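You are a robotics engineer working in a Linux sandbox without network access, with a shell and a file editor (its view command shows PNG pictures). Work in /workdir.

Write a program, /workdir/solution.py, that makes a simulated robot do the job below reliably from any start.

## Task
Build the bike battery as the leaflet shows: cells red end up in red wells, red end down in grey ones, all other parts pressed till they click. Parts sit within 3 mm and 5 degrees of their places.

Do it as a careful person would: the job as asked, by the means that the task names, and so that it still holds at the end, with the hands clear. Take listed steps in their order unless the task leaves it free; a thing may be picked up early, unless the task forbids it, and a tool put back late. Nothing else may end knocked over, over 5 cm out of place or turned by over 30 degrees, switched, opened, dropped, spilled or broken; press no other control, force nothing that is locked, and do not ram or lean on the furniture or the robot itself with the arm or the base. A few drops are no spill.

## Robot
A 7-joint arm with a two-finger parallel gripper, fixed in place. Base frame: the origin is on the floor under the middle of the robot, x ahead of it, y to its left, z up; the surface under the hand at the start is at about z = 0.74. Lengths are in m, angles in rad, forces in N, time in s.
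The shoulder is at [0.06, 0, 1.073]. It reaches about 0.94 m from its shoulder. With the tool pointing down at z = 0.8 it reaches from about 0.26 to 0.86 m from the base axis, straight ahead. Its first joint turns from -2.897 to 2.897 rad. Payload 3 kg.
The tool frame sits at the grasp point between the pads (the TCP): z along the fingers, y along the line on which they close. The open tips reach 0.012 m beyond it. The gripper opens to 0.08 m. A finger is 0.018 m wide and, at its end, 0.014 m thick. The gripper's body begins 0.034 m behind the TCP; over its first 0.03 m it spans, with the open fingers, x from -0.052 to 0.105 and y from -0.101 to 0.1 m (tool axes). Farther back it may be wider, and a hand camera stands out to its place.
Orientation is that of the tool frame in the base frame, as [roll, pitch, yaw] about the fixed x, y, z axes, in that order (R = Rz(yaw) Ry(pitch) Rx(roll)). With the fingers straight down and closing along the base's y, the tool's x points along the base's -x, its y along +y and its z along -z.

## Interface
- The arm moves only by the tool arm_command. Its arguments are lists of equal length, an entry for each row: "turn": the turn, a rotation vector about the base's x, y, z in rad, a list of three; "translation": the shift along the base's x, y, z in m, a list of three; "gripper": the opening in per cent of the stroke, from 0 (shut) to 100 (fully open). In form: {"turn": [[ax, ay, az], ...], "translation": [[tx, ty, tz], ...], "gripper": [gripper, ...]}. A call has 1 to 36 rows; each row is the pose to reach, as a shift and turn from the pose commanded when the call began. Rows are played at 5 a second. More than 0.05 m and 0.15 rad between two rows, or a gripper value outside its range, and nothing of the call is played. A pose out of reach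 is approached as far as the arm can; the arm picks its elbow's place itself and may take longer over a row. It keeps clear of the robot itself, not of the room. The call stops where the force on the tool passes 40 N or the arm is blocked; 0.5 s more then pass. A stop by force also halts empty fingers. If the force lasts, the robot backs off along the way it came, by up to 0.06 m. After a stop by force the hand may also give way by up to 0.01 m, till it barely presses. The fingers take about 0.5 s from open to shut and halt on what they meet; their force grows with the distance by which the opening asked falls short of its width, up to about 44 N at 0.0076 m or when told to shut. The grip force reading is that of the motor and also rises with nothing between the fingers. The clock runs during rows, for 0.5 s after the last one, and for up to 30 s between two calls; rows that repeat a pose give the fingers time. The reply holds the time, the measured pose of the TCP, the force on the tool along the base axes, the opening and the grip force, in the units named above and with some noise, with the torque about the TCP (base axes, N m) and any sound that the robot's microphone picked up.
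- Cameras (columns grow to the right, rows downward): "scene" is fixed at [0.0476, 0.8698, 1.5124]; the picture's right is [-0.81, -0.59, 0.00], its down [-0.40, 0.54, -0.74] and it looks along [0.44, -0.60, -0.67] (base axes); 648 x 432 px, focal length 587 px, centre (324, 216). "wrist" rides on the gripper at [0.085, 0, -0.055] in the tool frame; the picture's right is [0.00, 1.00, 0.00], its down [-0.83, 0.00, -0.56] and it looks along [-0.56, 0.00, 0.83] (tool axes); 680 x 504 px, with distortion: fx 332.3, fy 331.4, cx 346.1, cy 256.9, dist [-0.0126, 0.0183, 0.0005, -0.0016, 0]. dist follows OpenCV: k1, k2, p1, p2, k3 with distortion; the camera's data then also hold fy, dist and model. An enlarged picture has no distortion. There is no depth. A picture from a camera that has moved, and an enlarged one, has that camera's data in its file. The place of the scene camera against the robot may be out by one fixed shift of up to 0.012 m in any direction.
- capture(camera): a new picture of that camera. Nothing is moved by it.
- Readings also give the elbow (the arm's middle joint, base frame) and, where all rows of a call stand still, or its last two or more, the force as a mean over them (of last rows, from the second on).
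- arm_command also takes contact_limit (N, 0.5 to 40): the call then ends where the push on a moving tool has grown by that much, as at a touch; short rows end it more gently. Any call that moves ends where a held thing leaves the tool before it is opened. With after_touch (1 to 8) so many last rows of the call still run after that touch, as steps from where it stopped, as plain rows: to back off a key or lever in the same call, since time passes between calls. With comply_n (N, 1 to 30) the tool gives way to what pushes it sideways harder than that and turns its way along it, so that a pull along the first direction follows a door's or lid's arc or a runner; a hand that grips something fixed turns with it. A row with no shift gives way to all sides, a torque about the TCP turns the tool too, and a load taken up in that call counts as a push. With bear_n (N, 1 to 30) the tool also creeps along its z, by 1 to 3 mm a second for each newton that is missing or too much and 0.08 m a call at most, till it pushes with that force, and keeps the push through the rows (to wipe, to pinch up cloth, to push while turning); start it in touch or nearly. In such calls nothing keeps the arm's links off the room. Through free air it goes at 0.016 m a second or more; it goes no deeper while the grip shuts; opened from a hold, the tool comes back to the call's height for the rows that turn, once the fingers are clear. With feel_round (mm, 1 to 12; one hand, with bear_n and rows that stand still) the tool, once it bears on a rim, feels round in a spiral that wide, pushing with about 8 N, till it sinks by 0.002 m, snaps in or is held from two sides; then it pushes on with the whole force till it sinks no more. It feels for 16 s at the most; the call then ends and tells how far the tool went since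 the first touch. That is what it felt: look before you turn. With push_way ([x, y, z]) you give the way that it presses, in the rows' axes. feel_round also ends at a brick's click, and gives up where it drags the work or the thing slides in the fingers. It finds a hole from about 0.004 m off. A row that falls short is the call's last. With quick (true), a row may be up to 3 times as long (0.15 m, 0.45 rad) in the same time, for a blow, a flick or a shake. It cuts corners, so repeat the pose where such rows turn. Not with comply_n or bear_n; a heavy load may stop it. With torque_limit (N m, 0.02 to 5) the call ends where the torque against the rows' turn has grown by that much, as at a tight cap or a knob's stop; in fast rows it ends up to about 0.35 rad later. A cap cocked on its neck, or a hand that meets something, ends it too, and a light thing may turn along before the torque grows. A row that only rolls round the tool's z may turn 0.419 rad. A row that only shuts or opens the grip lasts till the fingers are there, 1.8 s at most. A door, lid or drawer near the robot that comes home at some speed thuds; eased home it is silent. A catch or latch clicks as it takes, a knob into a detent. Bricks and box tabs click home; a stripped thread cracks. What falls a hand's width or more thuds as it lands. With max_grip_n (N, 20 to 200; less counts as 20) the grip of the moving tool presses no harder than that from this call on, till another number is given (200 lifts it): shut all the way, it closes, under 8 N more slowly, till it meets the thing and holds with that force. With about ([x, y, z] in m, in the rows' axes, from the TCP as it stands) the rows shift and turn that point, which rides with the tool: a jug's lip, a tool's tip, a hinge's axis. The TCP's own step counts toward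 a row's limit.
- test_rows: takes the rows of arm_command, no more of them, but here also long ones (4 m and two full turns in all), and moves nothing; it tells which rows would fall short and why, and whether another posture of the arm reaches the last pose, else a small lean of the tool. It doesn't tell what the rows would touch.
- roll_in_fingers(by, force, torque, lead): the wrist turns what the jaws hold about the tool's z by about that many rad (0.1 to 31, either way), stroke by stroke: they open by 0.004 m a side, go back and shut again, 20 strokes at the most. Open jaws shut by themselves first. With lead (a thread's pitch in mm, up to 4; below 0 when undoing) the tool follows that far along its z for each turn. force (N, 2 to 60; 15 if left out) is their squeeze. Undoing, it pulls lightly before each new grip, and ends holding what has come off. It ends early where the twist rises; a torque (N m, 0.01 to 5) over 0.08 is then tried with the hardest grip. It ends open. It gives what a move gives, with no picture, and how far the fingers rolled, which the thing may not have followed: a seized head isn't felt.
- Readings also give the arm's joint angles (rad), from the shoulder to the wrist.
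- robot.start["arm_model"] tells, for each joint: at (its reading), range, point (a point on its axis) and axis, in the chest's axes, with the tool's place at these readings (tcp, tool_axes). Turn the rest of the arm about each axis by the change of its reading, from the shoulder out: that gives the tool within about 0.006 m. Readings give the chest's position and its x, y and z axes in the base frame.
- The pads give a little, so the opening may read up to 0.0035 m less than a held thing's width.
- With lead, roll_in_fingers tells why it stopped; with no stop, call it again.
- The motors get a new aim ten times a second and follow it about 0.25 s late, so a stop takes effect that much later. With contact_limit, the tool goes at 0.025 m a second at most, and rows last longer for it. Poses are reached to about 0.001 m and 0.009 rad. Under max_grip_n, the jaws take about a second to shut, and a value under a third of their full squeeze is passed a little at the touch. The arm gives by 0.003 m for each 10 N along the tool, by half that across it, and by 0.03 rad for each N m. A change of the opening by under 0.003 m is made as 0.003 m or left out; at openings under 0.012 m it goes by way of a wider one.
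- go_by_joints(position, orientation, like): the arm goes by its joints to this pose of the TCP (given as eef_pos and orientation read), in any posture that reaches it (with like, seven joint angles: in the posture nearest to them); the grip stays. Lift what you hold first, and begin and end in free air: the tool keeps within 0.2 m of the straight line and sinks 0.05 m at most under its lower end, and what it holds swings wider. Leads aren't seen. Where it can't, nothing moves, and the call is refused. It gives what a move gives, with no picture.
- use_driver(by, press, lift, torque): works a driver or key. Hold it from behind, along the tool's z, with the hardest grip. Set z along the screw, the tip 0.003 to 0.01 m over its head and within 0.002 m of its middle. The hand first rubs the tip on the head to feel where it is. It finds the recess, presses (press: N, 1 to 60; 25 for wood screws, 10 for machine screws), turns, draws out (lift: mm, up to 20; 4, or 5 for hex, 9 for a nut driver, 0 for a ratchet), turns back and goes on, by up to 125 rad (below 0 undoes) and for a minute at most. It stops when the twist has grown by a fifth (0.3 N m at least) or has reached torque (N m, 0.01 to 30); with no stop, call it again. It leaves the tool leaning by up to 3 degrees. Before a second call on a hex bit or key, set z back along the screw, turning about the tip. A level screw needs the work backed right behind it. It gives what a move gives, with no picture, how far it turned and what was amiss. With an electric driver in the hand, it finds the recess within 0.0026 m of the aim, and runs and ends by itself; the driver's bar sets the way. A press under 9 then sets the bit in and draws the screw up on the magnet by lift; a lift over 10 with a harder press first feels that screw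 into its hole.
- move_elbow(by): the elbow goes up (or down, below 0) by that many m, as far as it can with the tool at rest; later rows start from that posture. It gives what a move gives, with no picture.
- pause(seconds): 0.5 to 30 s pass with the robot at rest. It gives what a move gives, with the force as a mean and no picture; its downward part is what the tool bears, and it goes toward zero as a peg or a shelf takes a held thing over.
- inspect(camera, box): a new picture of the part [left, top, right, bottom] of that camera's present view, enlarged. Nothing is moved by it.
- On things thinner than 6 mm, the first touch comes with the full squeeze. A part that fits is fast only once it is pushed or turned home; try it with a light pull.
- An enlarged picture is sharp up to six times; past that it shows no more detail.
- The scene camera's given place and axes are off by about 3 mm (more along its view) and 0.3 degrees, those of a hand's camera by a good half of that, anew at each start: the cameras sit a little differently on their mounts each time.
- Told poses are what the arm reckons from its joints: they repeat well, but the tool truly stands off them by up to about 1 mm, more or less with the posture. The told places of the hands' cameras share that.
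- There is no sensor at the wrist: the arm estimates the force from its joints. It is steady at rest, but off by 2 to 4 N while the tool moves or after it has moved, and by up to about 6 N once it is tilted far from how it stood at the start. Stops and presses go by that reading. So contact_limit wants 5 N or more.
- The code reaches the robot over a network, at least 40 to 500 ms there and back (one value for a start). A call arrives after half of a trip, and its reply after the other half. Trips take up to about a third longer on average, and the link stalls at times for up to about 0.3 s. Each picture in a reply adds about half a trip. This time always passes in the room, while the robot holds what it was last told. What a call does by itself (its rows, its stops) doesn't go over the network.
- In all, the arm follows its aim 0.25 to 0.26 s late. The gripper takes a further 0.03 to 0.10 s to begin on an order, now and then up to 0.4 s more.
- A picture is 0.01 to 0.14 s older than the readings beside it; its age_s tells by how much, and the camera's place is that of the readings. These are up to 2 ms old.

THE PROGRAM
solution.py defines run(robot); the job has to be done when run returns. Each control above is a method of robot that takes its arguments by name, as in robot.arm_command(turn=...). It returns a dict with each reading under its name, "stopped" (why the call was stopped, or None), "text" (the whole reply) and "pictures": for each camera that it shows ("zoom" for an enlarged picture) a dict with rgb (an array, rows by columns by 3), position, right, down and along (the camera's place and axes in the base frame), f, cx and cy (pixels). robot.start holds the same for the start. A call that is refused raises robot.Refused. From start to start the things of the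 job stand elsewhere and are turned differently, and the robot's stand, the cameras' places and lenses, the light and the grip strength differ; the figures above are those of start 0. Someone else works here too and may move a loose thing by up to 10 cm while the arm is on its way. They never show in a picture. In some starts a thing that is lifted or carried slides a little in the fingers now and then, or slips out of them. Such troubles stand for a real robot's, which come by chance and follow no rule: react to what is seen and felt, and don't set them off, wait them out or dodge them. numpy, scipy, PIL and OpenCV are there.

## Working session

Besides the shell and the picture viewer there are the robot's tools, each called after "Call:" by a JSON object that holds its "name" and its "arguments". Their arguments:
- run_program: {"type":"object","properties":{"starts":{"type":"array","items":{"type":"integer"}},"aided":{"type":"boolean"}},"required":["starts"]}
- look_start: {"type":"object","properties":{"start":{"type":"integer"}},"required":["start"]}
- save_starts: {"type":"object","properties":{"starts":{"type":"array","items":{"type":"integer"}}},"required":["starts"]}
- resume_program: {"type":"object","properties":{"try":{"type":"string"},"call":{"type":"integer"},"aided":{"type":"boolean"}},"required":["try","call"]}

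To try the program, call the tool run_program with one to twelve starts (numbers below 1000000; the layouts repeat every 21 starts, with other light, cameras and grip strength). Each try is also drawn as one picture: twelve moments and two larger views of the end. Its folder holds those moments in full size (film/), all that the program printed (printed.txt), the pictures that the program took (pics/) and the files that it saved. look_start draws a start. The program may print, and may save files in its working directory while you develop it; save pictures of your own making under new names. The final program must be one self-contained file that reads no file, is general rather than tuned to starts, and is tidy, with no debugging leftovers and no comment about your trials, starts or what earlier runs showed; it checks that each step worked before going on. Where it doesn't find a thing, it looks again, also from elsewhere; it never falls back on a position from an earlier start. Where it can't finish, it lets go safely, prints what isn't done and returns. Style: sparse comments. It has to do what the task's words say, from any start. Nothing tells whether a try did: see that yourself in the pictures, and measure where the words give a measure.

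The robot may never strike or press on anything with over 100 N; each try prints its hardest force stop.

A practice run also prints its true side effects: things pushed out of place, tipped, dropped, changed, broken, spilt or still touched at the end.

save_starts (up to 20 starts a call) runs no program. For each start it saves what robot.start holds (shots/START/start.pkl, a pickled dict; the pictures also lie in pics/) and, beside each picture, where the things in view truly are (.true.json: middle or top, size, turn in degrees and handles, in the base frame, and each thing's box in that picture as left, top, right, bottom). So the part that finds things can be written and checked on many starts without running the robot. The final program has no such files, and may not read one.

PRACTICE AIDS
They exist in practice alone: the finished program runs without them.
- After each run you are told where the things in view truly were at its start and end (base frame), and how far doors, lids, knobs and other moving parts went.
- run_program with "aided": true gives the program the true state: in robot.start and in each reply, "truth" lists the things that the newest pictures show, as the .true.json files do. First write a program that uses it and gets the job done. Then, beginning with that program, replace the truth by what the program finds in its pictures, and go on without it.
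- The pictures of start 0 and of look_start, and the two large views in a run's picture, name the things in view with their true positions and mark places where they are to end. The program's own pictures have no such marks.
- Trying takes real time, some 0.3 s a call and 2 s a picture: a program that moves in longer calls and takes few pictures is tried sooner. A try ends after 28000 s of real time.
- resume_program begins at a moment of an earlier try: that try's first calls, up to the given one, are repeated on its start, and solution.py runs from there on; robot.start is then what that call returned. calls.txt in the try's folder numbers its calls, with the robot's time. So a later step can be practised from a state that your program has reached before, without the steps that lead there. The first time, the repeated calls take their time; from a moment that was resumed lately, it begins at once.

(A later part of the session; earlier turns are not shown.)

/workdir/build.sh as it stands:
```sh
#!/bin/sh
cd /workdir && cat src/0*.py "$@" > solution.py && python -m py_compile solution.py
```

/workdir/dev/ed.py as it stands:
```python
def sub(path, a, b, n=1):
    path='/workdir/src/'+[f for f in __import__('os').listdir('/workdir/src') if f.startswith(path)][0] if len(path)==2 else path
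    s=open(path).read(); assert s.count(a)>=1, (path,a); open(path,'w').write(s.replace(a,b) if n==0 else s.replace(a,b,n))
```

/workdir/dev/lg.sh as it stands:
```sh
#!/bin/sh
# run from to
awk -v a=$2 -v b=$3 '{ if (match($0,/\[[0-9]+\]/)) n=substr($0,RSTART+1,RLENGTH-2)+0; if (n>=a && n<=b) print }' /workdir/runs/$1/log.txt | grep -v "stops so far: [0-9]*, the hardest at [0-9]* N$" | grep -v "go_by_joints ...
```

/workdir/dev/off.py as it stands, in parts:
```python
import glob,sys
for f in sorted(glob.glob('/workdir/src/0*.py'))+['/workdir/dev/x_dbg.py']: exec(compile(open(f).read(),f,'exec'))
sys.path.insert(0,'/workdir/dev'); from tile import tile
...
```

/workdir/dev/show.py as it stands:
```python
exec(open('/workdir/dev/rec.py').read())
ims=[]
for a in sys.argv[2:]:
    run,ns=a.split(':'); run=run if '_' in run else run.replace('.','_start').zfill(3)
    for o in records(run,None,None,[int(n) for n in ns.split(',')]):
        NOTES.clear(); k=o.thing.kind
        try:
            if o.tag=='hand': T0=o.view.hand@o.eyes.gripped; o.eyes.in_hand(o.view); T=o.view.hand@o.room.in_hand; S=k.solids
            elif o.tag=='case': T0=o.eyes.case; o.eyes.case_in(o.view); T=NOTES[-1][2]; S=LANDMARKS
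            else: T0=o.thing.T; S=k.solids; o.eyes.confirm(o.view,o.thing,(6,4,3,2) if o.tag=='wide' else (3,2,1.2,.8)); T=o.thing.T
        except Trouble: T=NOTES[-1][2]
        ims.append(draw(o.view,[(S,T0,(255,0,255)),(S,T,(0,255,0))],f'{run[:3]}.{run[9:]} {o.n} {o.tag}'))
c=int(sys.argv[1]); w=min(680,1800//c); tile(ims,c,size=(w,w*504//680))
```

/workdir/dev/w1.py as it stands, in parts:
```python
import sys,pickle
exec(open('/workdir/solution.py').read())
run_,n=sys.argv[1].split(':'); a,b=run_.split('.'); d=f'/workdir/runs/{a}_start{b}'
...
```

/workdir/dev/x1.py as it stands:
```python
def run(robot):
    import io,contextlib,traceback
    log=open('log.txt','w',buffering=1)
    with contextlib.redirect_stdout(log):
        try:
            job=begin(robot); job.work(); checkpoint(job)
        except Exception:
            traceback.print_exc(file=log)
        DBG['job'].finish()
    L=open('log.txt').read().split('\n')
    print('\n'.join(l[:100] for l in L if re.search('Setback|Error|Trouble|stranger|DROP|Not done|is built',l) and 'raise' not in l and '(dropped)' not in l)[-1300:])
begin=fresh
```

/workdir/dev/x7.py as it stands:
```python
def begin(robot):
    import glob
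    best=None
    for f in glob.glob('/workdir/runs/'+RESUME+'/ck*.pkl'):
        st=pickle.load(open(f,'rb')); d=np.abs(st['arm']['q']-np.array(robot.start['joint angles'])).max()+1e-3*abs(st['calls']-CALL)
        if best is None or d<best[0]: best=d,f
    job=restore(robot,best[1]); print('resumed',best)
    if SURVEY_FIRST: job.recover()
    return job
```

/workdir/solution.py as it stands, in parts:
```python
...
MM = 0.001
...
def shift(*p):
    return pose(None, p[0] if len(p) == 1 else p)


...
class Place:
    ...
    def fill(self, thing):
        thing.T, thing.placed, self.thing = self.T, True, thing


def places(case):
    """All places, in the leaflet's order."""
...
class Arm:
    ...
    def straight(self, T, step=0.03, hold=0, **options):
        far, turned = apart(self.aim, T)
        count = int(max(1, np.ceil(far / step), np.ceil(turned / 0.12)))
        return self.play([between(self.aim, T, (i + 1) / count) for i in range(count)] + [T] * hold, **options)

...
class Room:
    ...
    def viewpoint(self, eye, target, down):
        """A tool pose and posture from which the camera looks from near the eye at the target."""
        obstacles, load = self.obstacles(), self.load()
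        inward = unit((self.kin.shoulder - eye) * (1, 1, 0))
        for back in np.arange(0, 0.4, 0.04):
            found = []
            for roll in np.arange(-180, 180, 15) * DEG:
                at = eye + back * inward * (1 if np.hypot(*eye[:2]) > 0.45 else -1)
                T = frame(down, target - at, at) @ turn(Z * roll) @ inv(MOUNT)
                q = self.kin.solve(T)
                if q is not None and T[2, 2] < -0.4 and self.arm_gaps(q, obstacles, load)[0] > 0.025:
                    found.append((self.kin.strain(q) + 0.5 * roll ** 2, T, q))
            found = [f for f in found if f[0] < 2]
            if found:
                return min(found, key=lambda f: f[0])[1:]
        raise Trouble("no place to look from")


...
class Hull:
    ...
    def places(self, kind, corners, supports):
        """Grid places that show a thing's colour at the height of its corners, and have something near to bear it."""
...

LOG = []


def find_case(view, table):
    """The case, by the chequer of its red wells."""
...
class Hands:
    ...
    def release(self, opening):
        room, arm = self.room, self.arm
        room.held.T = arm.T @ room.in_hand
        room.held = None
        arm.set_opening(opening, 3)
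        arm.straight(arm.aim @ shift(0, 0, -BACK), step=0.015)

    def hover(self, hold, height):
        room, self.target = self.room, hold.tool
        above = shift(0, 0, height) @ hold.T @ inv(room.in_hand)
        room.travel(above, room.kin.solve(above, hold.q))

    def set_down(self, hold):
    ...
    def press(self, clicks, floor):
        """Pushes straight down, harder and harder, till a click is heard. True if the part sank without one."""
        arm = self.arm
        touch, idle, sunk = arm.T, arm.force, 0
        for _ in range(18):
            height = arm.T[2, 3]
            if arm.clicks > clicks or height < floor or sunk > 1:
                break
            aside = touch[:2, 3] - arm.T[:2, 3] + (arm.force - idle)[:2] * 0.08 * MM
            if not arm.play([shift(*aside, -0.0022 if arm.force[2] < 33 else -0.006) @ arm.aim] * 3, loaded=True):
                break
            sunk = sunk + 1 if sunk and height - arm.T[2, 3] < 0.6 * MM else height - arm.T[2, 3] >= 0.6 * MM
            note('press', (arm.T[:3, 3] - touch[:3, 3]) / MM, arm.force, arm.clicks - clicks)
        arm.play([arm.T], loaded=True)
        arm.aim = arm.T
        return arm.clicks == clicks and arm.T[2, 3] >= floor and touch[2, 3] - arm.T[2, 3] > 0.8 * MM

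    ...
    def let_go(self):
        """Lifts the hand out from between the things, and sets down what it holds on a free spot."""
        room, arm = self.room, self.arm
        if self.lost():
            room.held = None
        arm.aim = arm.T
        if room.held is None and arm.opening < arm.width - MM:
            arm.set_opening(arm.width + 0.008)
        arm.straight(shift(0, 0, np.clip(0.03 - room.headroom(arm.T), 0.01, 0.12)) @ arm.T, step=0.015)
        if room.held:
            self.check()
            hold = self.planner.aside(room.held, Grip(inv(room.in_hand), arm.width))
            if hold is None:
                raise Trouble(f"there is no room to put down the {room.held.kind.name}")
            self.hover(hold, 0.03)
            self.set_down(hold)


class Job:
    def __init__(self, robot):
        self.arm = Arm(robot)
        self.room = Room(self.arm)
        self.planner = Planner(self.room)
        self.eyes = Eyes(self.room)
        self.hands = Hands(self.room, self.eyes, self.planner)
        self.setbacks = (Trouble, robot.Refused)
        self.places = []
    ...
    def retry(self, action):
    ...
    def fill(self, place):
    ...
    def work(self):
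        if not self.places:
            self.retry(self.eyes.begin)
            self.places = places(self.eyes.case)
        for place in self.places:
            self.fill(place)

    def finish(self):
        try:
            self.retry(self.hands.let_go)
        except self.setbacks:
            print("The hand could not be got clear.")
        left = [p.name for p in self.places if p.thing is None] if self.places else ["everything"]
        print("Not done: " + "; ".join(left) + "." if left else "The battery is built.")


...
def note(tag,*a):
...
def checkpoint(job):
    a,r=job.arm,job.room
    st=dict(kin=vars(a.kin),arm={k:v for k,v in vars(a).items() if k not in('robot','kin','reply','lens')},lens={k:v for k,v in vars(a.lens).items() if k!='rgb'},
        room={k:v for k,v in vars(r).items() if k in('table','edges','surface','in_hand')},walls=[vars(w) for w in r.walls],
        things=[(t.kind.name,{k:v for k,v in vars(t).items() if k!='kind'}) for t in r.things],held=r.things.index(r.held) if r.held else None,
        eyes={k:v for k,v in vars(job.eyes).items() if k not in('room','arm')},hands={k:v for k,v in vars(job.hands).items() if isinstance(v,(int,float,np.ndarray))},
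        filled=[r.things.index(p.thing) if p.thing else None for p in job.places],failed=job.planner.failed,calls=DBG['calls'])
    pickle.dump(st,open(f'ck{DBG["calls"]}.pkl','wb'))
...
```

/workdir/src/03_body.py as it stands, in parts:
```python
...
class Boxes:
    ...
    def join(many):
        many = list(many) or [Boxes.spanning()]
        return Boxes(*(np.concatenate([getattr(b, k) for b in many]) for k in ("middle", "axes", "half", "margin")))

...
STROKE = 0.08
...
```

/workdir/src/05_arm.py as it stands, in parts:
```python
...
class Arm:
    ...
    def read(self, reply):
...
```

```bash
cd /workdir && export OMP_NUM_THREADS=1; dev/lg.sh 029_start45 470 535 130 | head -70; python dev/show.py 2 029.47:462 028.42:504
```

```text
  [472] grip 28.400000000000002 35.0
  [474] hand moved [ 0.04  0.02 -0.27 -0.01 -0.02  0.  ] share 1.00 like 0.94
  [476] hand moved [ 0.01  0.03 -0.28 -0.    0.01 -0.  ] share 0.99 like 0.96
  [477] case [ 0.13 -0.4  -0.07  0.    0.    0.01] share 0.47
    [481] {'contact_limit': 7} at [   0.86 -126.5    51.24] F [ 0.6  1.4 -1.3] w 28.4 | stopped in row 6: touch
  [481] touch [ 0.66  0.08  7.36 -0.    0.11  0.22] [ 0.6  1.4 -1.3]
  [482] press [ 0.  -0.1 -0.1] [0.55 1.72 1.61] 0
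  [483] press [ 0.1 -0.2 -1.2] [2.03 2.42 3.99] 0
  [484] press [-0.1  0.  -2. ] [1.01 1.14 8.82] 0
  [485] press [ 0.1 -0.4 -2.5] [-2.46  0.19 13.62] 0
  [488] shifted [-0.14 -0.12  6.66  0.11  0.32  0.02]
  [489] press [ 0.1 -0.1  0. ] [0.72 0.9  0.77] 0
  [490] press [ 0.2  0.  -0.6] [-0.07  1.44  4.72] 0
  [491] press [ 0.1  0.1 -1.3] [-1.07  1.4   8.33] 0
  [492] press [ 0.2  0.1 -1.8] [ 0.39  0.39 12.11] 0
  [495] shifted [ 0.36 -0.32  6.86  0.17 -0.05  0.17]
  [496] press [ 0.  -0.1  0. ] [-1.98  2.97  0.97] 0
  [497] press [ 0.3  0.  -0.8] [-3.13  2.5   5.59] 0
  [498] press [ 0.4 -0.2 -1.4] [-2.05  3.11  9.45] 0
  [499] press [ 0.3 -0.2 -2. ] [-2.66  3.03 12.84] 0
  [502] shifted [ 0.66  1.38  6.96 -0.    0.11  0.33]
  [503] press [ 0.3 -0.1  0. ] [-1.37  1.55  2.5 ] 0
  [504] press [ 0.1 -0.4 -0.9] [-2.23  1.1   6.18] 0
  [505] press [ 0.3 -0.4 -1.5] [-0.18  0.96  9.03] 0
  [506] press [ 0.1 -0.4 -2.1] [-1.54  1.05 13.18] 0
  [509] shifted [ 0.96 -0.02  6.56 -0.   -0.05  0.34]
  [510] press [ 0.  -0.1 -0.1] [-5.16  1.88  3.05] 0
  [511] press [-0.2 -0.2 -0.5] [-3.78  3.34  6.64] 0
  [512] press [ 0.  -0.4 -1.3] [-8.49  2.82 12.31] 0
  [513] press [-0.1 -0.4 -1.8] [-6.43  2.4  14.42] 0
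  [516] shifted [ 0.96  0.28  6.56 -0.52  0.32  0.53]
  [517] press [ 0.   0.  -0.1] [-4.27 -1.84  2.68] 0
  [518] press [ 0.   0.  -0.4] [-5.76 -1.26  7.26] 0
  [519] press [ 0.2  0.1 -1.1] [-6.98 -0.69 12.03] 0
  [520] press [-0.1 -0.1 -1.8] [-5.44  0.05 13.92] 0
  [521] press [-0.2 -0.2 -2.4] [-5.84 -1.38 18.33] 0
  [522] press [ 0.1 -0.1 -3. ] [-6.81 -1.1  22.31] 0
  [525] shifted [ 0.86  0.68  6.56 -0.23  0.24  0.45]
  [526] press [ 0.1 -0.1  0. ] [-5.94  1.78  2.17] 0
  [527] press [ 0.1 -0.1 -0.6] [-6.63  2.09  6.65] 0
  [528] press [ 0.2 -0.4 -1. ] [-7.61  1.04 11.28] 0
  [529] seated [1.16 0.28 5.56 0.05 0.32 0.59] [-5.6  0.7  2.5]
    [535] {'contact_limit': 7} at [   0.07 -115.1    68.24] F [-1.4  0.3  0.4] w 0.0 | stopped in row 8: touch
```

View /workdir/v/a.png

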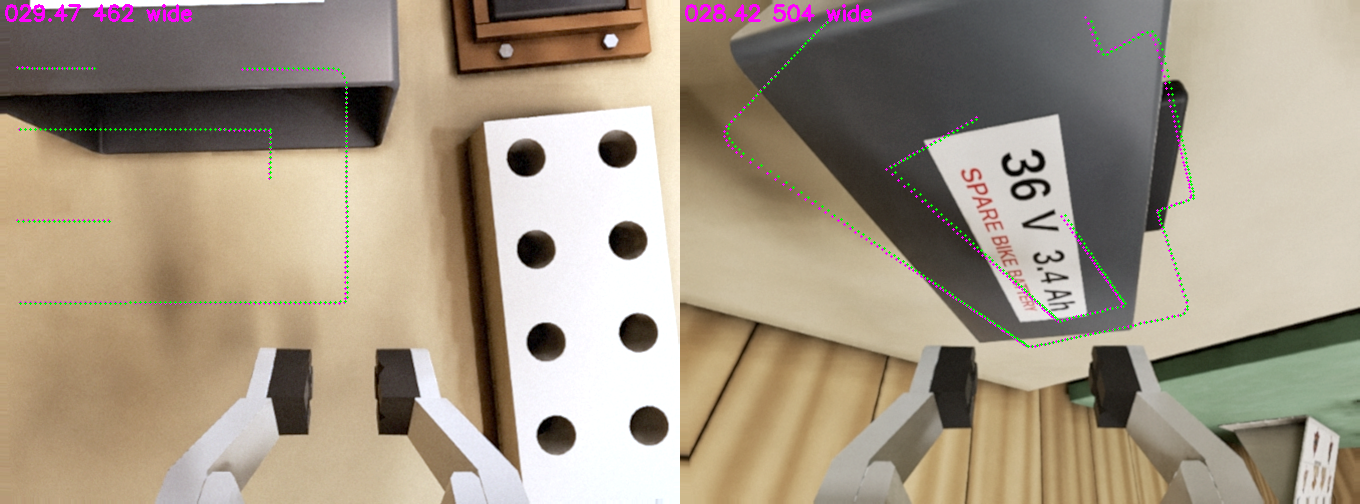

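```bash
cd /workdir && export OMP_NUM_THREADS=1; dev/lg.sh 029_start47 425 545 150 | grep -v press | head -50; python dev/show.py 3 029.47:$(grep -E "(close|wide) cover|hand" runs/029_start47/log.txt | grep -oE "\[(4[3-6][0-9])\]" | tr -d '[]' | tail -6 | paste -sd,)
```

```text
    [425] {'contact_limit': 7} at [   0.82 -126.08   47.94] F [-3.7 -1.6 -4.1] w 28.1 | stopped in row 7: touch
  [425] touch [-0.03 -0.19  3.82 -0.02  0.14 -0.13] [-3.7 -1.6 -4.1]
    [428] {} at [   1.12 -126.38   45.24] F [-3.5 -1.5  8.2] w 28.1 | heard: snap
  [429] seated [-0.03 -0.49  1.12  0.5  -0.24 -0.23] [-3.3 -1.6 -3.6]
[431] t=609 PLAN the socket cap 1.3 w20 t23o8>t23o8 home=True from [141.36  -3.88   0.  ]
  [434] wide socket cap moved [-0.07 -0.13 -0.04  0.    0.    0.  ] share 1.00 like 0.97
  [436] close socket cap moved [ 0.15 -0.09  0.03  0.    0.    0.  ] share 0.91 like 0.99
  [436] hole 0.96 1.01 False
  [438] down [ 0.35  0.39  0.99  0.22 -0.1   0.01]
  [441] grip 15.0 20.5
  [443] search 0.72 0.94 [-3.17  0.02  2.51 -0.    0.4  -0.  ]
  [443] hand moved [-0.22 -0.01  0.46  0.   -0.09  0.  ] share 0.72 like 0.87
  [445] hand moved [ 0.19  0.01  0.33 -0.    0.02 -0.  ] share 0.80 like 0.92
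  [446] case [ 0.75 -0.31  0.05  0.    0.   -0.03] share 0.87
    [450] {'contact_limit': 7} at [ 0.86 92.22 33.14] F [-0.2  0.8  1.7] w 19.0 | stopped in row 7: touch
  [450] touch [-0.01 -0.06  2.1   0.15  0.16  0.09] [-0.2  0.8  1.7]
    [454] {} at [ 0.86 92.32 31.84] F [-0.2 -2.5 18.4] w 19.0 | heard: snap
  [455] seated [-0.31  0.04  0.8  -0.14  0.    0.04] [-0.2 -0.1  1.7]
[457] t=649 PLAN the cover 12.4 w3 t35o8>t35o8 home=False from [217.08 243.97  36.3 ]
  [462] wide cover moved [ 0.02  0.26 -0.02 -0.   -0.   -0.01] share 0.26 like 0.37
Setback: the cover is not where it was.
[483] t=700 PLAN the cover 11.3 w3 t35o8>t35o8 home=False from [188.36 165.46  36.3 ]
  [485] wide cover moved [ 0.02 -0.06  0.08  0.    0.   -0.25] share 1.00 like 0.86
  [487] close cover moved [-0.26 -0.04  0.01  0.    0.    0.05] share 0.99 like 0.86
  [489] down [-0.08  0.55  0.45 -0.13 -0.07  0.15]
  [491] grip 3.0 46.8
  [493] hand moved [ 0.27  0.13  0.62 -0.22 -0.21  0.14] share 0.99 like 0.54
  [495] hand moved [ 0.23 -0.07  0.54 -0.07 -0.3   0.14] share 0.99 like 0.91
    [497] {'contact_limit': 5} at [ 96.58 222.01  36.34] F [ 0.4 -1.2  1.7] w 3.0 | stopped in row 9: touch
[499] t=750 PLAN the cover 5.9 w70 t15o5>t75o5 home=False from [169.21 183.63  36.3 ]
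  [501] wide cover moved [-0.46  0.02 -0.05 -0.    0.   -0.11] share 0.88 like 0.94
  [503] close cover moved [-0.2   0.01  0.08 -0.   -0.    0.26] share 0.97 like 0.94
  [505] down [ 0.1  -0.7   0.34  0.11  0.19  0.39]
  [508] grip 70.0 46.9
  [510] hand moved [ 0.39 -0.15  0.04  0.04  0.08  0.03] share 0.98 like 1.00
  [512] hand moved [ 0.43 -0.06  0.18  0.04  0.14 -0.01] share 0.98 like 0.97
    [514] {'contact_limit': 5} at [168.56 138.69 103.94] F [-3.1  3.4  1.2] w 70.0 | stopped in row 8: touch
[516] t=788 PLAN the cover 1.1 w12 t15o8>t15o8 home=True from [168.15 138.95   0.  ]
  [518] wide cover moved [-0.34 -0.26  0.44  0.   -0.   -0.08] share 1.00 like 1.00
  [520] close cover moved [-0.07  0.04  0.37 -0.   -0.   -0.07] share 1.00 like 1.00
  [522] down [ 0.07 -0.67  0.09 -0.22 -0.    0.23]
  [525] grip 11.799999999999999 47.0
  [527] hand moved [-0.17  0.2   0.04 -0.07  0.08  0.11] share 0.98 like 1.00
  [529] search 0.68 0.68 [ 0.08  0.22  0.21 -0.07  0.29  0.14]
  [529] hand moved [-0.03  0.22  0.09 -0.07  0.17  0.14] share 0.68 like 1.00
  [530] case [-0.02 -0.11  0.01  0.    0.   -0.  ] share 0.51
    [534] {'contact_limit': 7} at [  0.14 -12.38 120.64] F [0.3 0.7 2. ] w 11.8 | stopped in row 30: touch
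  [534] touch [ 0.21  0.04  2.41  0.01  0.23 -0.02] [0.3 0.7 2. ]
    [540] {} at [  0.64 -12.58 119.34] F [-1.1 -1.9 28.4] w 11.8 | heard: snap
  [541] seated [ 0.71 -0.16  1.11  0.01 -0.05  0.  ] [ 0.1 -0.3  2.2]
```

View /workdir/v/a.png

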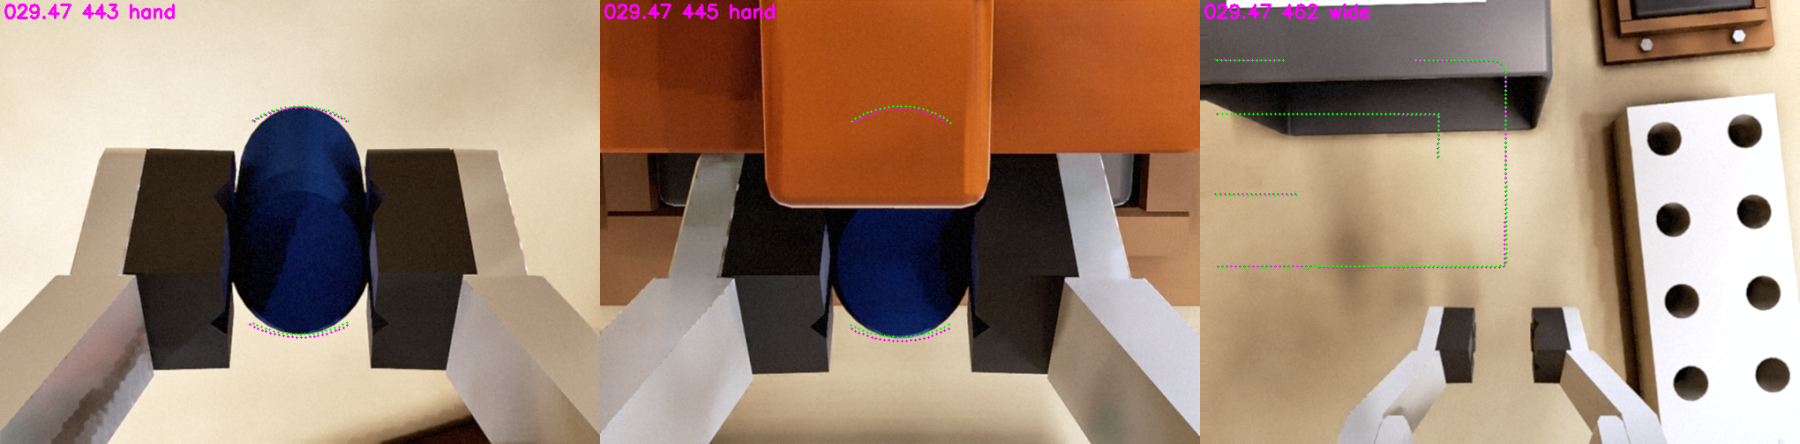

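```bash
cd /workdir && cat > /tmp/s.py <<'E'
import re,glob,collections
C=collections.defaultdict(collections.Counter)
for lg in sorted(glob.glob('/workdir/runs/02[1279]*/log.txt')+glob.glob('/workdir/runs/028*/log.txt')):
    for seg in re.split(r'\n(?=\[\d+\] t=\d+ PLAN )',open(lg).read()):
        m=re.match(r'\[(\d+)\] t=\d+ PLAN (.*?) [\d.]+ w(\d+) (\S+)',seg)
        if not m or 'seated' not in seg: continue
        a,b=seg.split('seated',1)
        n=a.count('shifted'); inh='heard: snap' in a or 'heard: click' in a
        key=(n,'hand' if inh else 'finger+%d'%b.count('shifted'))
        C[m[2]][key]+=1
        if n>1 or not inh or 'felt' in a: print(lg[14:25],m[1],m[2],m[4],key,'felt' in a)
for k,v in C.items(): print(k,dict(v))
E
python /tmp/s.py
```

```text
021_start17 535 the fuse t23o8>t67o8 (1, 'hand') True
021_start17 583 again t23o8>t23o8 (0, 'hand') True
021_start18 390 the fuse t23o8>t67o8 (0, 'hand') True
021_start23 400 the fuse t15o8>t75o8 (0, 'hand') True
021_start26 400 the fuse t23o8>t67o8 (0, 'hand') True
022_start21 478 the fuse t23o8>t67o8 (1, 'hand') True
022_start21 512 the socket cap t23o8>t23o8 (0, 'hand') True
022_start24 446 the fuse t23o8>t67o8 (0, 'hand') True
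022_start27 591 the socket cap t23o8>t23o8 (0, 'hand') True
027_start29 420 the fuse t23o8>t67o8 (0, 'hand') True
027_start30 399 the fuse t15o8>t75o8 (0, 'hand') True
027_start31 427 the fuse t23o8>t67o8 (0, 'hand') True
027_start32 494 the fuse t30o8>t60o8 (0, 'hand') True
028_start36 416 the fuse t23o8>t67o8 (0, 'hand') True
028_start37 479 the fuse t23o8>t67o8 (0, 'hand') True
028_start37 509 the socket cap t23o8>t23o8 (0, 'hand') True
028_start42 416 the control board t0o8>t0o8 (0, 'hand') True
028_start42 439 the fuse t23o8>t67o8 (0, 'hand') True
028_start43 385 the control board t0o8>t0o8 (0, 'hand') True
028_start43 411 the fuse t23o8>t67o8 (0, 'hand') True
029_start45 463 the fuse t45o8>t45o8 (6, 'finger+0') False
029_start46 434 the fuse t23o8>t67o8 (0, 'hand') True
029_start49 481 again t50o8>t50o8 (0, 'hand') True
029_start50 504 the fuse t23o8>t67o8 (0, 'hand') True
a bridge {(0, 'hand'): 168}
the control board {(0, 'hand'): 34}
the fuse {(0, 'hand'): 28, (1, 'hand'): 4, (6, 'finger+0'): 1}
the socket cap {(0, 'hand'): 31}
the cover {(0, 'hand'): 31}
again {(0, 'hand'): 4}
```

```bash
cd /workdir && cat > /tmp/s2.py <<'E'
import re,glob,numpy as np
np.set_printoptions(precision=1,suppress=True)
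f=lambda s:np.array(s.split(),float)
for lg in sorted(glob.glob('/workdir/runs/02[1279]*/log.txt')+glob.glob('/workdir/runs/028*/log.txt')):
    for seg in re.split(r'\n(?=\[\d+\] t=\d+ PLAN )',open(lg).read()):
        m=re.match(r'\[(\d+)\] t=\d+ PLAN (.*?) [\d.]+ w(\d+) (\S+)',seg)
        if not m or 'seated' not in seg or m[2]!='the fuse': continue
        a=seg.split('seated',1)[0]
        P=[f(x) for x in re.findall(r"\] arm_command \{.*?\} at \[(.*?)\]",a) if f(x)[1]<-90 and abs(f(x)[0])<20 and f(x)[2]<65]
        t=re.findall(r'touch \[(.*?)\]',a); fe=re.findall(r'felt \[(.*?)\]',a); se=re.findall(r'seated \[(.*?)\]',seg)
        print(lg[14:25],m[4],'touch z',[f(x)[2] for x in t],'felt z',[f(x)[2] for x in fe],'first',P[0],'end-first',P[-1]-P[0], re.findall(r'case .* share (\S+)',a))
E
python /tmp/s2.py | sed 's/np.float64//g'
```

```text
021_start16 t23o8>t67o8 touch z [(4.68)] felt z [] first [   0.  -125.4   61.6] end-first [ -0.7   0.3 -17.5] ['0.65']
021_start17 t23o8>t67o8 touch z [(7.71)] felt z [(5.21)] first [   1.1 -125.3   51.6] end-first [-0.9 -1.7 -7.7] ['0.67']
021_start18 t23o8>t67o8 touch z [(7.62)] felt z [(0.12)] first [   0.4 -124.8   52.7] end-first [-1.4 -0.7 -7.5] ['0.44']
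021_start22 t23o8>t67o8 touch z [(4.18)] felt z [] first [  -0.  -124.4   47.4] end-first [-0.1 -0.8 -3.3] ['0.66']
021_start23 t15o8>t75o8 touch z [(9.11)] felt z [(4.81)] first [  -0.2 -125.    57.9] end-first [ 1.1  0.4 -9.2] ['0.71']
021_start26 t23o8>t67o8 touch z [(9.55)] felt z [(5.05)] first [   1.5 -126.2   54.2] end-first [-2.4  0.1 -9.5] ['0.57']
021_start28 t30o8>t60o8 touch z [(5.21)] felt z [] first [   0.6 -126.1   53.3] end-first [ 0.2  0.  -5.1] ['0.53']
022_start18 t23o8>t67o8 touch z [(4.83)] felt z [] first [   0.5 -125.7   49.1] end-first [-0.2  0.  -3.8] ['0.47']
022_start19 t23o8>t67o8 touch z [(6.09)] felt z [] first [   1.  -127.    50.4] end-first [-0.1  0.  -5.9] ['0.59']
022_start21 t23o8>t67o8 touch z [(9.48)] felt z [(4.98)] first [  -0.4 -125.6   53.5] end-first [ 0.4  0.5 -9.7] ['0.56']
022_start24 t23o8>t67o8 touch z [(7.65)] felt z [(5.25)] first [   0.6 -125.8   50.7] end-first [-1.3  1.8 -7.2] ['0.56']
022_start25 t23o8>t67o8 touch z [(5.21)] felt z [] first [  -0.1 -125.2   49.1] end-first [ 0.3  0.2 -5. ] ['0.61']
022_start27 t30o8>t60o8 touch z [(6.7)] felt z [] first [   1.4 -125.6   55.2] end-first [-0.3 -0.1 -6.6] ['0.46']
027_start29 t23o8>t67o8 touch z [(10.04)] felt z [(4.44)] first [   1.1 -126.    54. ] end-first [ -1.4  -1.1 -10.1] ['0.70']
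027_start30 t15o8>t75o8 touch z [(9.96)] felt z [(5.26)] first [   0.1 -125.3   52.9] end-first [  0.2   0.8 -10.2] ['0.72']
027_start31 t23o8>t67o8 touch z [(7.81)] felt z [(4.81)] first [  -0.3 -125.1   52.3] end-first [-1.5 -2.6 -7.1] ['0.68']
027_start32 t30o8>t60o8 touch z [(9.92)] felt z [(5.92)] first [   0.2 -125.1   54.1] end-first [ 1.5  0.1 -9.2] ['0.51']
027_start33 t40o8>t50o8 touch z [(4.95)] felt z [] first [  -0.6 -125.5   53. ] end-first [ 0.5 -0.4 -3.5] ['0.44']
027_start34 t23o8>t67o8 touch z [(4.86)] felt z [] first [  -0.6 -125.9   48.1] end-first [ 0.3 -0.1 -5. ] ['0.60']
027_start35 t15o8>t75o8 touch z [(5.15)] felt z [] first [   1.1 -125.8   53.5] end-first [-0.8 -0.2 -4.7] ['0.70']
028_start36 t23o8>t67o8 touch z [(8.43)] felt z [(5.53)] first [  -0.1 -124.9   51.9] end-first [-1.4 -0.3 -7.8] ['0.56']
028_start37 t23o8>t67o8 touch z [(10.13)] felt z [(5.43)] first [   0.7 -125.3   54.4] end-first [ -0.8  -1.5 -10. ] ['0.59']
028_start38 t45o8>t45o8 touch z [(5.46)] felt z [] first [   0.8 -126.4   49.6] end-first [-0.2 -0.2 -5.5] ['0.29']
028_start39 t23o8>t67o8 touch z [(5.29)] felt z [] first [   0.7 -125.5   49.5] end-first [-0.3 -0.2 -5.3] ['0.60']
028_start40 t23o8>t67o8 touch z [(4.47)] felt z [] first [   0.4 -126.5   60.5] end-first [ -0.1   1.6 -15.2] ['0.53']
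028_start42 t23o8>t67o8 touch z [(9.99)] felt z [(5.69)] first [   0.8 -125.5   53.8] end-first [-2.  -0.6 -9.5] ['0.60']
028_start43 t23o8>t67o8 touch z [(8.68)] felt z [(3.38)] first [  -0.3 -125.    60.7] end-first [ -0.4  -2.6 -18.8] ['0.66']
029_start44 t15o8>t75o8 touch z [(3.57)] felt z [] first [   0.9 -126.3   51.4] end-first [ 0.1  0.1 -3. ] ['0.70']
029_start45 t45o8>t45o8 touch z [(7.36)] felt z [] first [   0.9 -126.5   51.2] end-first [0. 0. 0.] ['0.47']
029_start46 t23o8>t67o8 touch z [(9.87)] felt z [(0.37)] first [   0.2 -124.4   54. ] end-first [ 1.5  0.  -9.5] ['0.47']
029_start47 t23o8>t67o8 touch z [(3.82)] felt z [] first [   0.8 -126.1   47.9] end-first [ 0.3 -0.3 -2.7] ['0.51']
029_start48 t30o8>t60o8 touch z [(6.54)] felt z [] first [   0.6 -125.5   54.9] end-first [-0.9 -0.6 -7.2] ['0.59']
029_start50 t23o8>t67o8 touch z [(7.91)] felt z [(0.71)] first [   0.4 -125.4   51.2] end-first [ 0.3 -0.7 -7.2] ['0.62']
```

```bash
cd /workdir && python - <<'E'
exec(open('dev/ed.py').read())
sub('09','''            sunk = sunk + 1 if sunk and height - arm.T[2, 3] < 0.6 * MM else height - arm.T[2, 3] >= 0.6 * MM
''','''            gave = height - arm.T[2, 3] >= 0.6 * MM
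            sunk = sunk + 1 if sunk and not gave else int(gave and arm.T[2, 3] < floor + 6.5 * MM)
''')
E
cat dev/res.sh; ls runs/029_start45/ck*; dev/res.sh 029_start45 463 0; tail -8 solution.py
```

```text
#!/bin/sh
# res.sh RUN CALL SURVEY_FIRST [extra files]
cd /workdir; printf "RESUME='$1'; CALL=$2; SURVEY_FIRST=$3\n" > /tmp/res.py; shift 3; ./build.sh dev/x_dbg.py dev/x1.py dev/x7.py /tmp/res.py "$@"
runs/029_start45/ck106.pkl
runs/029_start45/ck136.pkl
runs/029_start45/ck153.pkl
runs/029_start45/ck179.pkl
runs/029_start45/ck203.pkl
runs/029_start45/ck223.pkl
runs/029_start45/ck244.pkl
runs/029_start45/ck267.pkl
runs/029_start45/ck289.pkl
runs/029_start45/ck312.pkl
runs/029_start45/ck337.pkl
runs/029_start45/ck361.pkl
runs/029_start45/ck389.pkl
runs/029_start45/ck417.pkl
runs/029_start45/ck42.pkl
runs/029_start45/ck443.pkl
runs/029_start45/ck463.pkl
runs/029_start45/ck543.pkl
runs/029_start45/ck570.pkl
runs/029_start45/ck596.pkl
runs/029_start45/ck62.pkl
runs/029_start45/ck83.pkl
    best=None
    for f in glob.glob('/workdir/runs/'+RESUME+'/ck*.pkl'):
        st=pickle.load(open(f,'rb')); d=np.abs(st['arm']['q']-np.array(robot.start['joint angles'])).max()+1e-3*abs(st['calls']-CALL)
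        if best is None or d<best[0]: best=d,f
    job=restore(robot,best[1]); print('resumed',best)
    if SURVEY_FIRST: job.recover()
    return job
RESUME='029_start45'; CALL=463; SURVEY_FIRST=0
```

Call:
{"name": "resume_program", "arguments": {"try": "029_start45", "call": 463}}

```text
start 45: the program ran to its end; ended at 823 s after 84 calls; force stops 0; side effects: none; picture: runs/030_start45/film.png
truly, at the start (base frame, m): battery cell middle [0.444, 0.502, 0.772], turned -29.0 degrees; battery cell middle [0.558, 0.621, 0.772], turned 89.0 degrees; battery cell middle [0.564, 0.49, 0.776], turned -12.0 degrees; battery cell middle [0.612, 0.493, 0.776], turned 25.0 degrees; battery cell middle [0.482, 0.39, 0.772], turned 35.0 degrees; battery cell middle [0.615, 0.445, 0.776], turned 99.0 degrees; battery cell middle [0.571, 0.394, 0.776], turned 136.0 degrees; battery cell middle [0.789, 0.401, 0.772], turned -151.0 degrees; battery cell middle [0.447, 0.159, 0.772], turned -86.0 degrees; battery cell middle [0.622, 0.35, 0.776], turned -113.0 degrees; cell bridge middle [0.716, 0.097, 0.751], turned -164.0 degrees; cell bridge middle [0.692, -0.229, 0.751], turned 17.0 degrees; cell bridge middle [0.695, -0.32, 0.751], turned 21.0 degrees; cell bridge middle [0.76, -0.219, 0.751], turned 140.0 degrees; cell bridge middle [0.54, -0.172, 0.751], turned 107.0 degrees; control board middle [0.691, -0.046, 0.776], turned -66.0 degrees
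truly, at the end (base frame, m): socket cap middle [0.589, 0.233, 0.763], turned 63.0 degrees; battery hood middle [0.589, 0.13, 0.808], turned -90.0 degrees; battery base middle [0.589, 0.13, 0.762], turned -90.0 degrees; parts holder middle [0.704, -0.074, 0.751], turned -66.0 degrees; leaflet middle [0.929, 0.067, 0.873], turned -94.0 degrees; cell holder middle [0.591, 0.444, 0.752], turned -86.0 degrees
The battery is built.
```

```bash
cd /workdir && dev/lg.sh 030_start45 476 500 130; ./build.sh dev/x_dbg.py dev/x1.py; cat dev/x5.py
```

```text
  [476] hand moved [ 0.65  0.02  0.65  0.01  0.15 -0.01] share 0.98 like 0.95
  [477] case [ 0.6   0.22 -0.46  0.    0.    0.03] share 0.54
    [480] {'contact_limit': 7} at [   0.56 -126.1    51.44] F [-0.2  0.9 -0.8] w 28.6 | stopped in row 5: touch
  [480] touch [-0.11  0.12  8.35 -0.14  0.    0.15] [-0.2  0.9 -0.8]
    [481] {'bear_n': 10, 'feel_round': 4, 'push_way': [0, 0, -1]} at [  -1.54 -125.8    48.84] F [-0.4  1.8  1.2] w 28.6 | the too
    [482] {'contact_limit': 7} at [  -1.44 -125.8    48.84] F [0.5 1.4 0.8] w 28.4 | stopped in row 2: touch
  [482] felt [-2.11  0.42  5.75  1.49 -1.42  0.16] [0.5 1.4 0.8]
  [483] press [ 0.1 -0.1 -0.1] [-1.58  2.6   6.15] 0
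  [484] press [ 0.  -0.2 -0.2] [-0.01  2.12 10.3 ] 0
  [485] press [-0.4  0.  -1.1] [-0.89  2.07 15.59] 0
    [486] {} at [  -0.94 -125.7    43.54] F [-0.3  2.  11.9] w 28.4 | heard: snap
  [486] press [ 0.5  0.1 -5.3] [-0.77  2.15 12.91] 1
  [487] seated [-1.81  0.52  0.55  1.77 -1.34  0.24] [0.5 1.3 1.6]
[489] t=736 PLAN the socket cap 1.3 w20 t23o8>t23o8 home=True from [-130.84 -365.61    0.  ]
  [492] wide socket cap moved [-0.56  0.1  -0.03  0.    0.    0.  ] share 1.00 like 0.97
  [494] close socket cap moved [0.04 0.29 0.05 0.   0.   0.  ] share 0.92 like 1.00
  [494] hole 0.96 0.99 False
  [496] down [-0.09 -0.59 -0.53  0.   -0.16  0.07]
  [499] grip 15.4 17.4
ODDS={CELL:0.0,BRIDGE:0.0,BOARD:0.5,FUSE:0.3,CAP:0.3,COVER:0.7}
_along=Arm.along
def _drop_along(self,path,step=0.04):
    job=DBG['job']; held=job.room.held
    if 'rng' not in DBG: DBG['rng']=np.random.default_rng(int(abs(self.T[0,3])*1e5)+SEED); DBG['dropped']=[]
    rng=DBG['rng']
    if held is None or apart(path[0],path[-1])[0]<0.06 or DBG['dropped'].count(held.kind)>=(2 if held.kind in(CELL,BRIDGE) else 1) or rng.random()>ODDS[held.kind]:
        return _along(self,path,step)
    DBG['dropped'].append(held.kind)
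    real=self.play
    def play(poses,**o):
        k=int(rng.uniform(0.15,0.85)*min(len(poses),30))+1; poses=poses[:k+2]
        while apart(self.aim,poses[-1])[1]>2.6: poses=poses[:-1]
        rows=self.rows(poses); g=min(100,100*(self.width+0.012)/STROKE)
        rows['gripper'][-2:]=[g]*len(rows['gripper'][-2:])
        self.read(self.robot.arm_command(**rows)); self.aim=poses[-1]
        self.read(self.robot.arm_command(**self.rows([self.aim]*4)))
        print('DROP',held.kind.name,(apply(inv(job.eyes.case),self.T[:3,3])/MM).round())
        self.stopped='dropped'; self.aim=self.T
        return False
    self.play=play
    try: return _along(self,path,step)
    finally: del self.play
Arm.along=_drop_along
_survey=Eyes.survey
def _logged(self,views=()):
    before=[(t.kind,t.T) for t in self.room.things]; LOG.clear()
    _survey(self,views)
    if len(before)>1:
        for t in self.room.things:
            if t.kind in GRIPS and not any(k is t.kind and np.linalg.norm(apply(T,k.middle)-t.middle())<0.004 for k,T in before):
                m=max([l[3] for l in LOG if l[0]==t.kind.name and np.linalg.norm(apply(l[4],t.kind.middle)-t.middle())<0.006]+[0])
                print('DROP found',t.kind.name,(apply(inv(self.case),t.middle())/MM).round(),'tilt',round(np.degrees(np.arccos(t.T[2,2].clip(-1,1)))),'level',t.level,f'{m:.2f}')
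        if len(self.room.things)!=23: print('DROP count',len(self.room.things))
Eyes.survey=_logged
SEED=1
```

View /workdir/runs/029_start50/film.png

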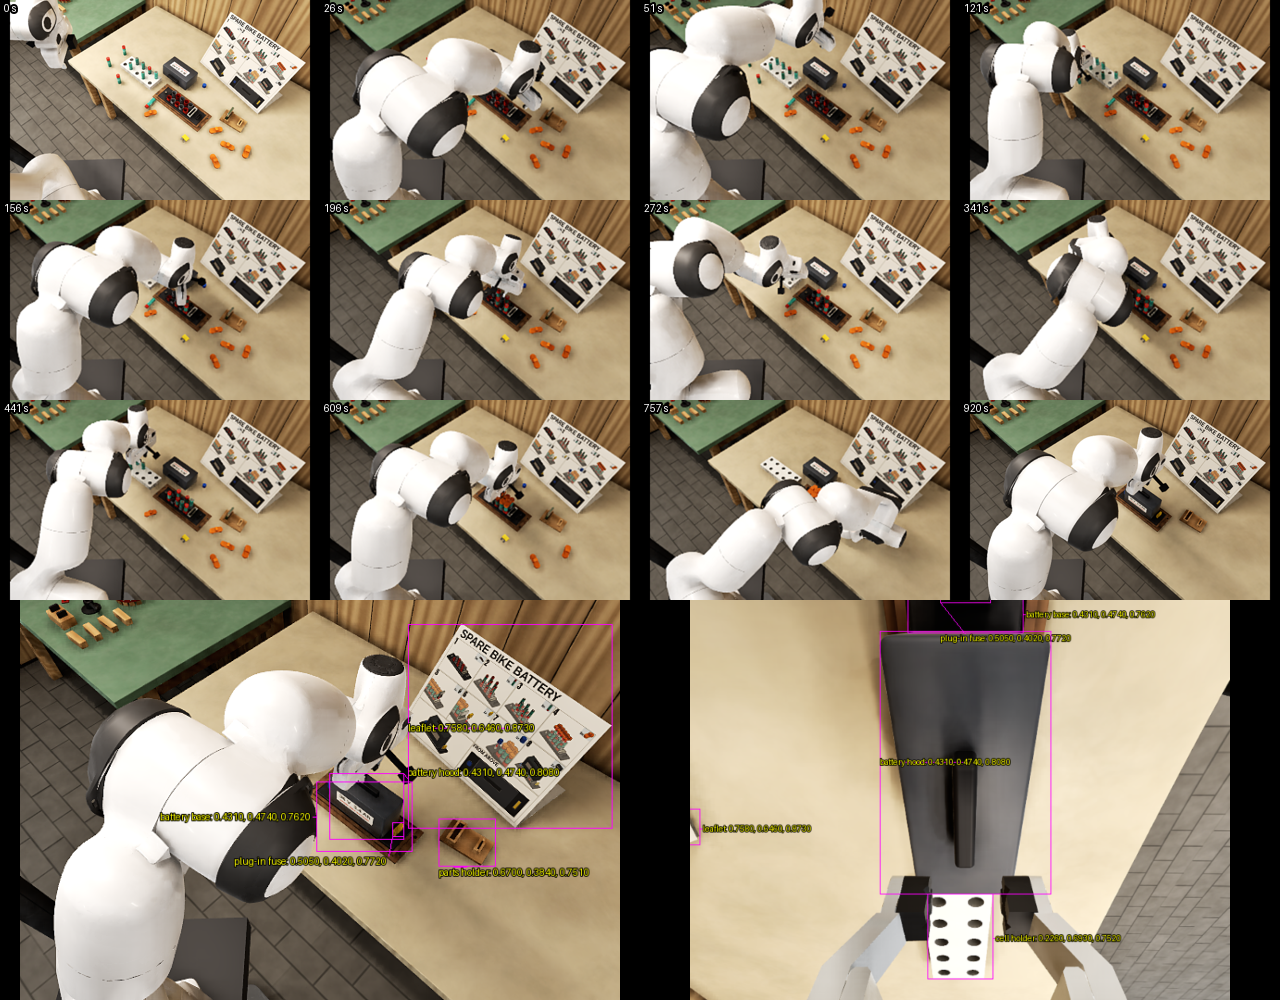

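```bash
cd /workdir && cp -r src /tmp/src_bak4 && sed -n 98,190p src/03_body.py && python - <<'E'
exec(open('dev/ed.py').read())
sub('09','''        if not self.places:
            self.retry(self.eyes.begin)
            self.places = places(self.eyes.case)
        for place in self.places:
            self.fill(place)

    def finish(self):
        try:
            self.retry(self.hands.let_go)
        except self.setbacks:
            print("The hand could not be got clear.")
        left = [p.name for p in self.places if p.thing is None] if self.places else ["everything"]
''','''        self.retry(self.eyes.begin)
        self.places = places(self.eyes.case)
        for place in self.places:
            self.fill(place)

    def finish(self):
        try:
            self.retry(self.hands.let_go)
        except Exception as error:
            print(f"The hand could not be freed in the usual way: {error}.")
        self.hands.withdraw()
        left = [p.name for p in self.places if p.thing is None] if self.places else ["everything"]
''')
sub('09','''            self.hover(hold, 0.03)
            self.set_down(hold)

''','''            self.hover(hold, 0.03)
            self.set_down(hold)

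    def withdraw(self):
        """Raises the empty hand. What it still holds is first lowered till it rests on something."""
        room, arm = self.room, self.arm
        if room.held:
            arm.straight(shift(0, 0, room.table - arm.T[2, 3]) @ arm.T, step=0.005, contact_limit=7)
            self.release(min(arm.width + 0.012, STROKE))
        arm.straight(shift(0, 0, 0.08) @ arm.aim, step=0.02)

''')
s=open('dev/x1.py').read()
s=s.replace("job=begin(robot); job.work(); checkpoint(job)","job=begin(robot)\n            for place in job.places: job.fill(place)\n            checkpoint(job)")
open('dev/x1.py','w').write(s)
E
cat > final.py <<'E'
import glob, re
text = "".join(open(f).read() for f in sorted(glob.glob('/workdir/src/0*.py')))
text = text.replace("        if found:\n            note('stranger', self.fresh)\n", "").replace("LOG = []\n\n\n", "")
text = re.sub(r"^ *(note\(|checkpoint\(|LOG\.).*\n", "", text, flags=re.M)
text = text.rstrip("\n") + "\n"
compile(text, "solution.py", "exec")
open('/workdir/solution.py', 'w').write(text)
E
mv final.py dev/final.py; python dev/final.py; grep -nE "note|LOG|checkpoint|DBG" solution.py; wc solution.py; grep -c '"""' solution.py; grep -n "#" solution.py; awk 'length>140' solution.py | wc -l; python -m pyflakes solution.py 2>&1 | head
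```

```text
class Kinematics:
    """Forward and inverse kinematics of the arm, with its lengths taken from the robot's own model."""

    def __init__(self, start):
        model = start["arm_model"]
        self.low, self.high = np.array(model["range"]).T
        T, points = np.eye(4), []
        for at, point, axis in zip(model["at"], np.array(model["point"]), np.array(model["axis"])):
            points.append(apply(T, point))
            T = T @ shift(point) @ turn(-at * unit(axis)) @ shift(-point)
        flat = np.array([1, 0, 1])
        self.shoulder = points[0] + np.round(start["chest position"], 3)
        self.upper = (points[3] - points[1]) * flat
        self.fore = (points[5] - points[3]) * flat
        self.hand = (apply(T, np.array(model["tcp"])) - points[5]) * flat

    def frames(self, q):
        """Poses of the forearm, the wrist and the tool."""
        q = np.reshape(q, (-1, 7))
        R3 = spins(2, q[:, 0]) @ spins(1, q[:, 1]) @ spins(2, q[:, 2])
        R4 = R3 @ spins(1, q[:, 3])
        R5 = R4 @ spins(2, q[:, 4])
        R6 = R5 @ spins(1, q[:, 5])
        wrist = self.shoulder + R3 @ self.upper + R4 @ self.fore
        out = np.tile(np.eye(4), (3, len(q), 1, 1))
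        out[:, :, :3, :3] = R5, R6, R6 @ spins(2, q[:, 6])
        out[:, :, :3, 3] = wrist, wrist, wrist + R6 @ self.hand
        return out

    def postures(self, T, q7):
        """The postures for these angles of the last joint, each with the number of its angle."""
        R6 = T[..., :3, :3] @ spins(2, -q7)
        back = self.shoulder - T[..., :3, 3] + R6 @ self.hand
        a, b = np.linalg.norm(self.upper), np.linalg.norm(self.fore)
        bend = ((back * back).sum(1) - a * a - b * b) / (2 * a * b)
        straight = np.arctan2(*self.upper[[0, 2]]) - np.arctan2(*self.fore[[0, 2]])
        q4 = straight + np.arccos(np.clip(bend, -1, 1))
        v4 = -(spins(1, -q4) @ self.upper + self.fore)
        v6 = np.einsum("nji,nj->ni", R6, back)
        ratio = v4[:, 2] / np.hypot(v6[:, 0], v6[:, 2])
        ok = (np.abs(bend) < 0.992) & (np.abs(ratio) < 1)
        R6, q4, q7, v4, v6, ratio = (np.concatenate([v[ok]] * 2) for v in (R6, q4, q7, v4, v6, ratio))
        q6 = np.repeat([1, -1], ok.sum()) * np.arccos(ratio) - np.arctan2(v6[:, 0], v6[:, 2])
        v5 = np.einsum("nij,nj->ni", spins(1, q6), v6)
        q5 = np.arctan2(v4[:, 1], v4[:, 0]) - np.arctan2(v5[:, 1], v5[:, 0])
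        R3 = R6 @ spins(1, -q6) @ spins(2, -q5) @ spins(1, -q4)
        q = np.concatenate([np.stack([np.arctan2(s * R3[:, 1, 2], s * R3[:, 0, 2]), s * np.arccos(R3[:, 2, 2].clip(-1, 1)),
                                      np.arctan2(s * R3[:, 2, 1], -s * R3[:, 2, 0]), q4, q5, q6, q7], 1) for s in (1, -1)])
        centre = (self.low + self.high) / 2
        q = (q - centre + np.pi) % (2 * np.pi) + centre - np.pi
        fits = np.all((q > self.low + 0.07) & (q < self.high - 0.07), 1) & (np.abs(q[:, 2]) < 1.5)
        return q[fits], np.tile(np.flatnonzero(ok), 4)[fits]

    def strain(self, q):
        """How awkward postures are: elbow swung aside, joints near their stops, arm stretched."""
        room = np.minimum(q - self.low, self.high - q)
        return (0.5 * q[..., 2] ** 2 + 0.05 * q[..., 4] ** 2 + (ramp(room, 0.4, 0.0) ** 2).sum(-1)
                + 1.5 * ramp(q[..., 3], 1.2, 0.5) ** 2)

    def solve(self, T, near=None):
        """The easiest posture for a pose, or the one nearest to a given posture. None if there is none."""
        def cost(q):
            return self.strain(q) if near is None else ((q - near) ** 2).sum(1) + 0.1 * self.strain(q)

        q = self.postures(T, np.arange(self.low[6], self.high[6], 0.04))[0]
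        if not len(q):
            return None
        q = np.vstack([q, self.postures(T, q[cost(q).argmin(), 6] + np.linspace(-0.04, 0.04, 21))[0]])
        return q[cost(q).argmin()]

    def follows(self, q, poses):
        """Through how many of the poses the arm gets from a posture without a jump."""
        for count, T in enumerate(poses):
            q, last = self.solve(T, q), q
            if q is None or np.abs(q - last).max() > 0.7:
                return count
        return len(poses)

    def solve_all(self, poses):
        """Roughly the easiest posture for each pose; nan where there is none."""
        angles = np.arange(self.low[6], self.high[6], 0.08)
        best = np.full((len(poses), 7), np.nan)
        for first in range(0, len(poses), 200):
            some = poses[first:first + 200]
            q, number = self.postures(np.repeat(some, len(angles), 0), np.tile(angles, len(some)))
            order = np.argsort(self.strain(q))
            found, place = np.unique(number[order] // len(angles), return_index=True)
            best[first + found] = q[order[place]]
        return best


  2156  14435 110686 solution.py
112
20:# ---------------------------------------------------------------- poses
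81:# ---------------------------------------------------------------- pictures
399:# ---------------------------------------------------------------- the robot's body
587:# ---------------------------------------------------------------- the things (sizes in mm)
626:# The case's axes: x across, y towards the charging socket, z up from the table.
727:# ---------------------------------------------------------------- moving and looking
977:# ---------------------------------------------------------------- finding things
1281:# ---------------------------------------------------------------- planning grips
1622:# ---------------------------------------------------------------- the job
8
python3.13: No module named pyflakes
```

```bash
cd /workdir && cat > dev/unused.py <<'E'
import ast,collections
t=ast.parse(open('/workdir/solution.py').read())
loads=collections.Counter()
for n in ast.walk(t):
    if isinstance(n,ast.Name) and isinstance(n.ctx,ast.Load): loads[n.id]+=1
    if isinstance(n,ast.Attribute) and isinstance(n.ctx,ast.Load): loads[n.attr]+=1
for n in ast.walk(t):
    if isinstance(n,(ast.FunctionDef,ast.ClassDef)) and not loads[n.name] and not n.name.startswith('__'): print('unused def',n.name)
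    if isinstance(n,ast.Attribute) and isinstance(n.ctx,ast.Store) and not loads[n.attr]: print('unused attr',n.attr,n.lineno)
    if isinstance(n,ast.FunctionDef):
        L={m.id for m in ast.walk(n) if isinstance(m,ast.Name) and isinstance(m.ctx,ast.Load)}
        S={m.id for m in ast.walk(n) if isinstance(m,ast.Name) and isinstance(m.ctx,ast.Store)}|{a.arg for a in n.args.args}
        if S-L-{'_','self'}: print('unused local',n.name,S-L-{'_','self'})
for n in t.body:
    if isinstance(n,ast.Assign):
        for m in ast.walk(n.targets[0]):
            if isinstance(m,ast.Name) and not loads[m.id]: print('unused global',m.id)
E
python dev/unused.py; awk 'length>140 {print FNR": "length}' solution.py; for c in red teal orange yellow blue green board steel wood table paper dark cover white label; do echo -n "$c:$(grep -c "\"$c\"" solution.py) "; done
```

```text
unused def run
unused local dislodge {'cost'}
636: 142
677: 142
1046: 141
1209: 152
1314: 151
1562: 143
1580: 143
1750: 143
red:5 teal:3 orange:5 yellow:3 blue:3 green:4 board:2 steel:3 wood:2 table:2 paper:3 dark:5 cover:4 white:3 label:3 
```

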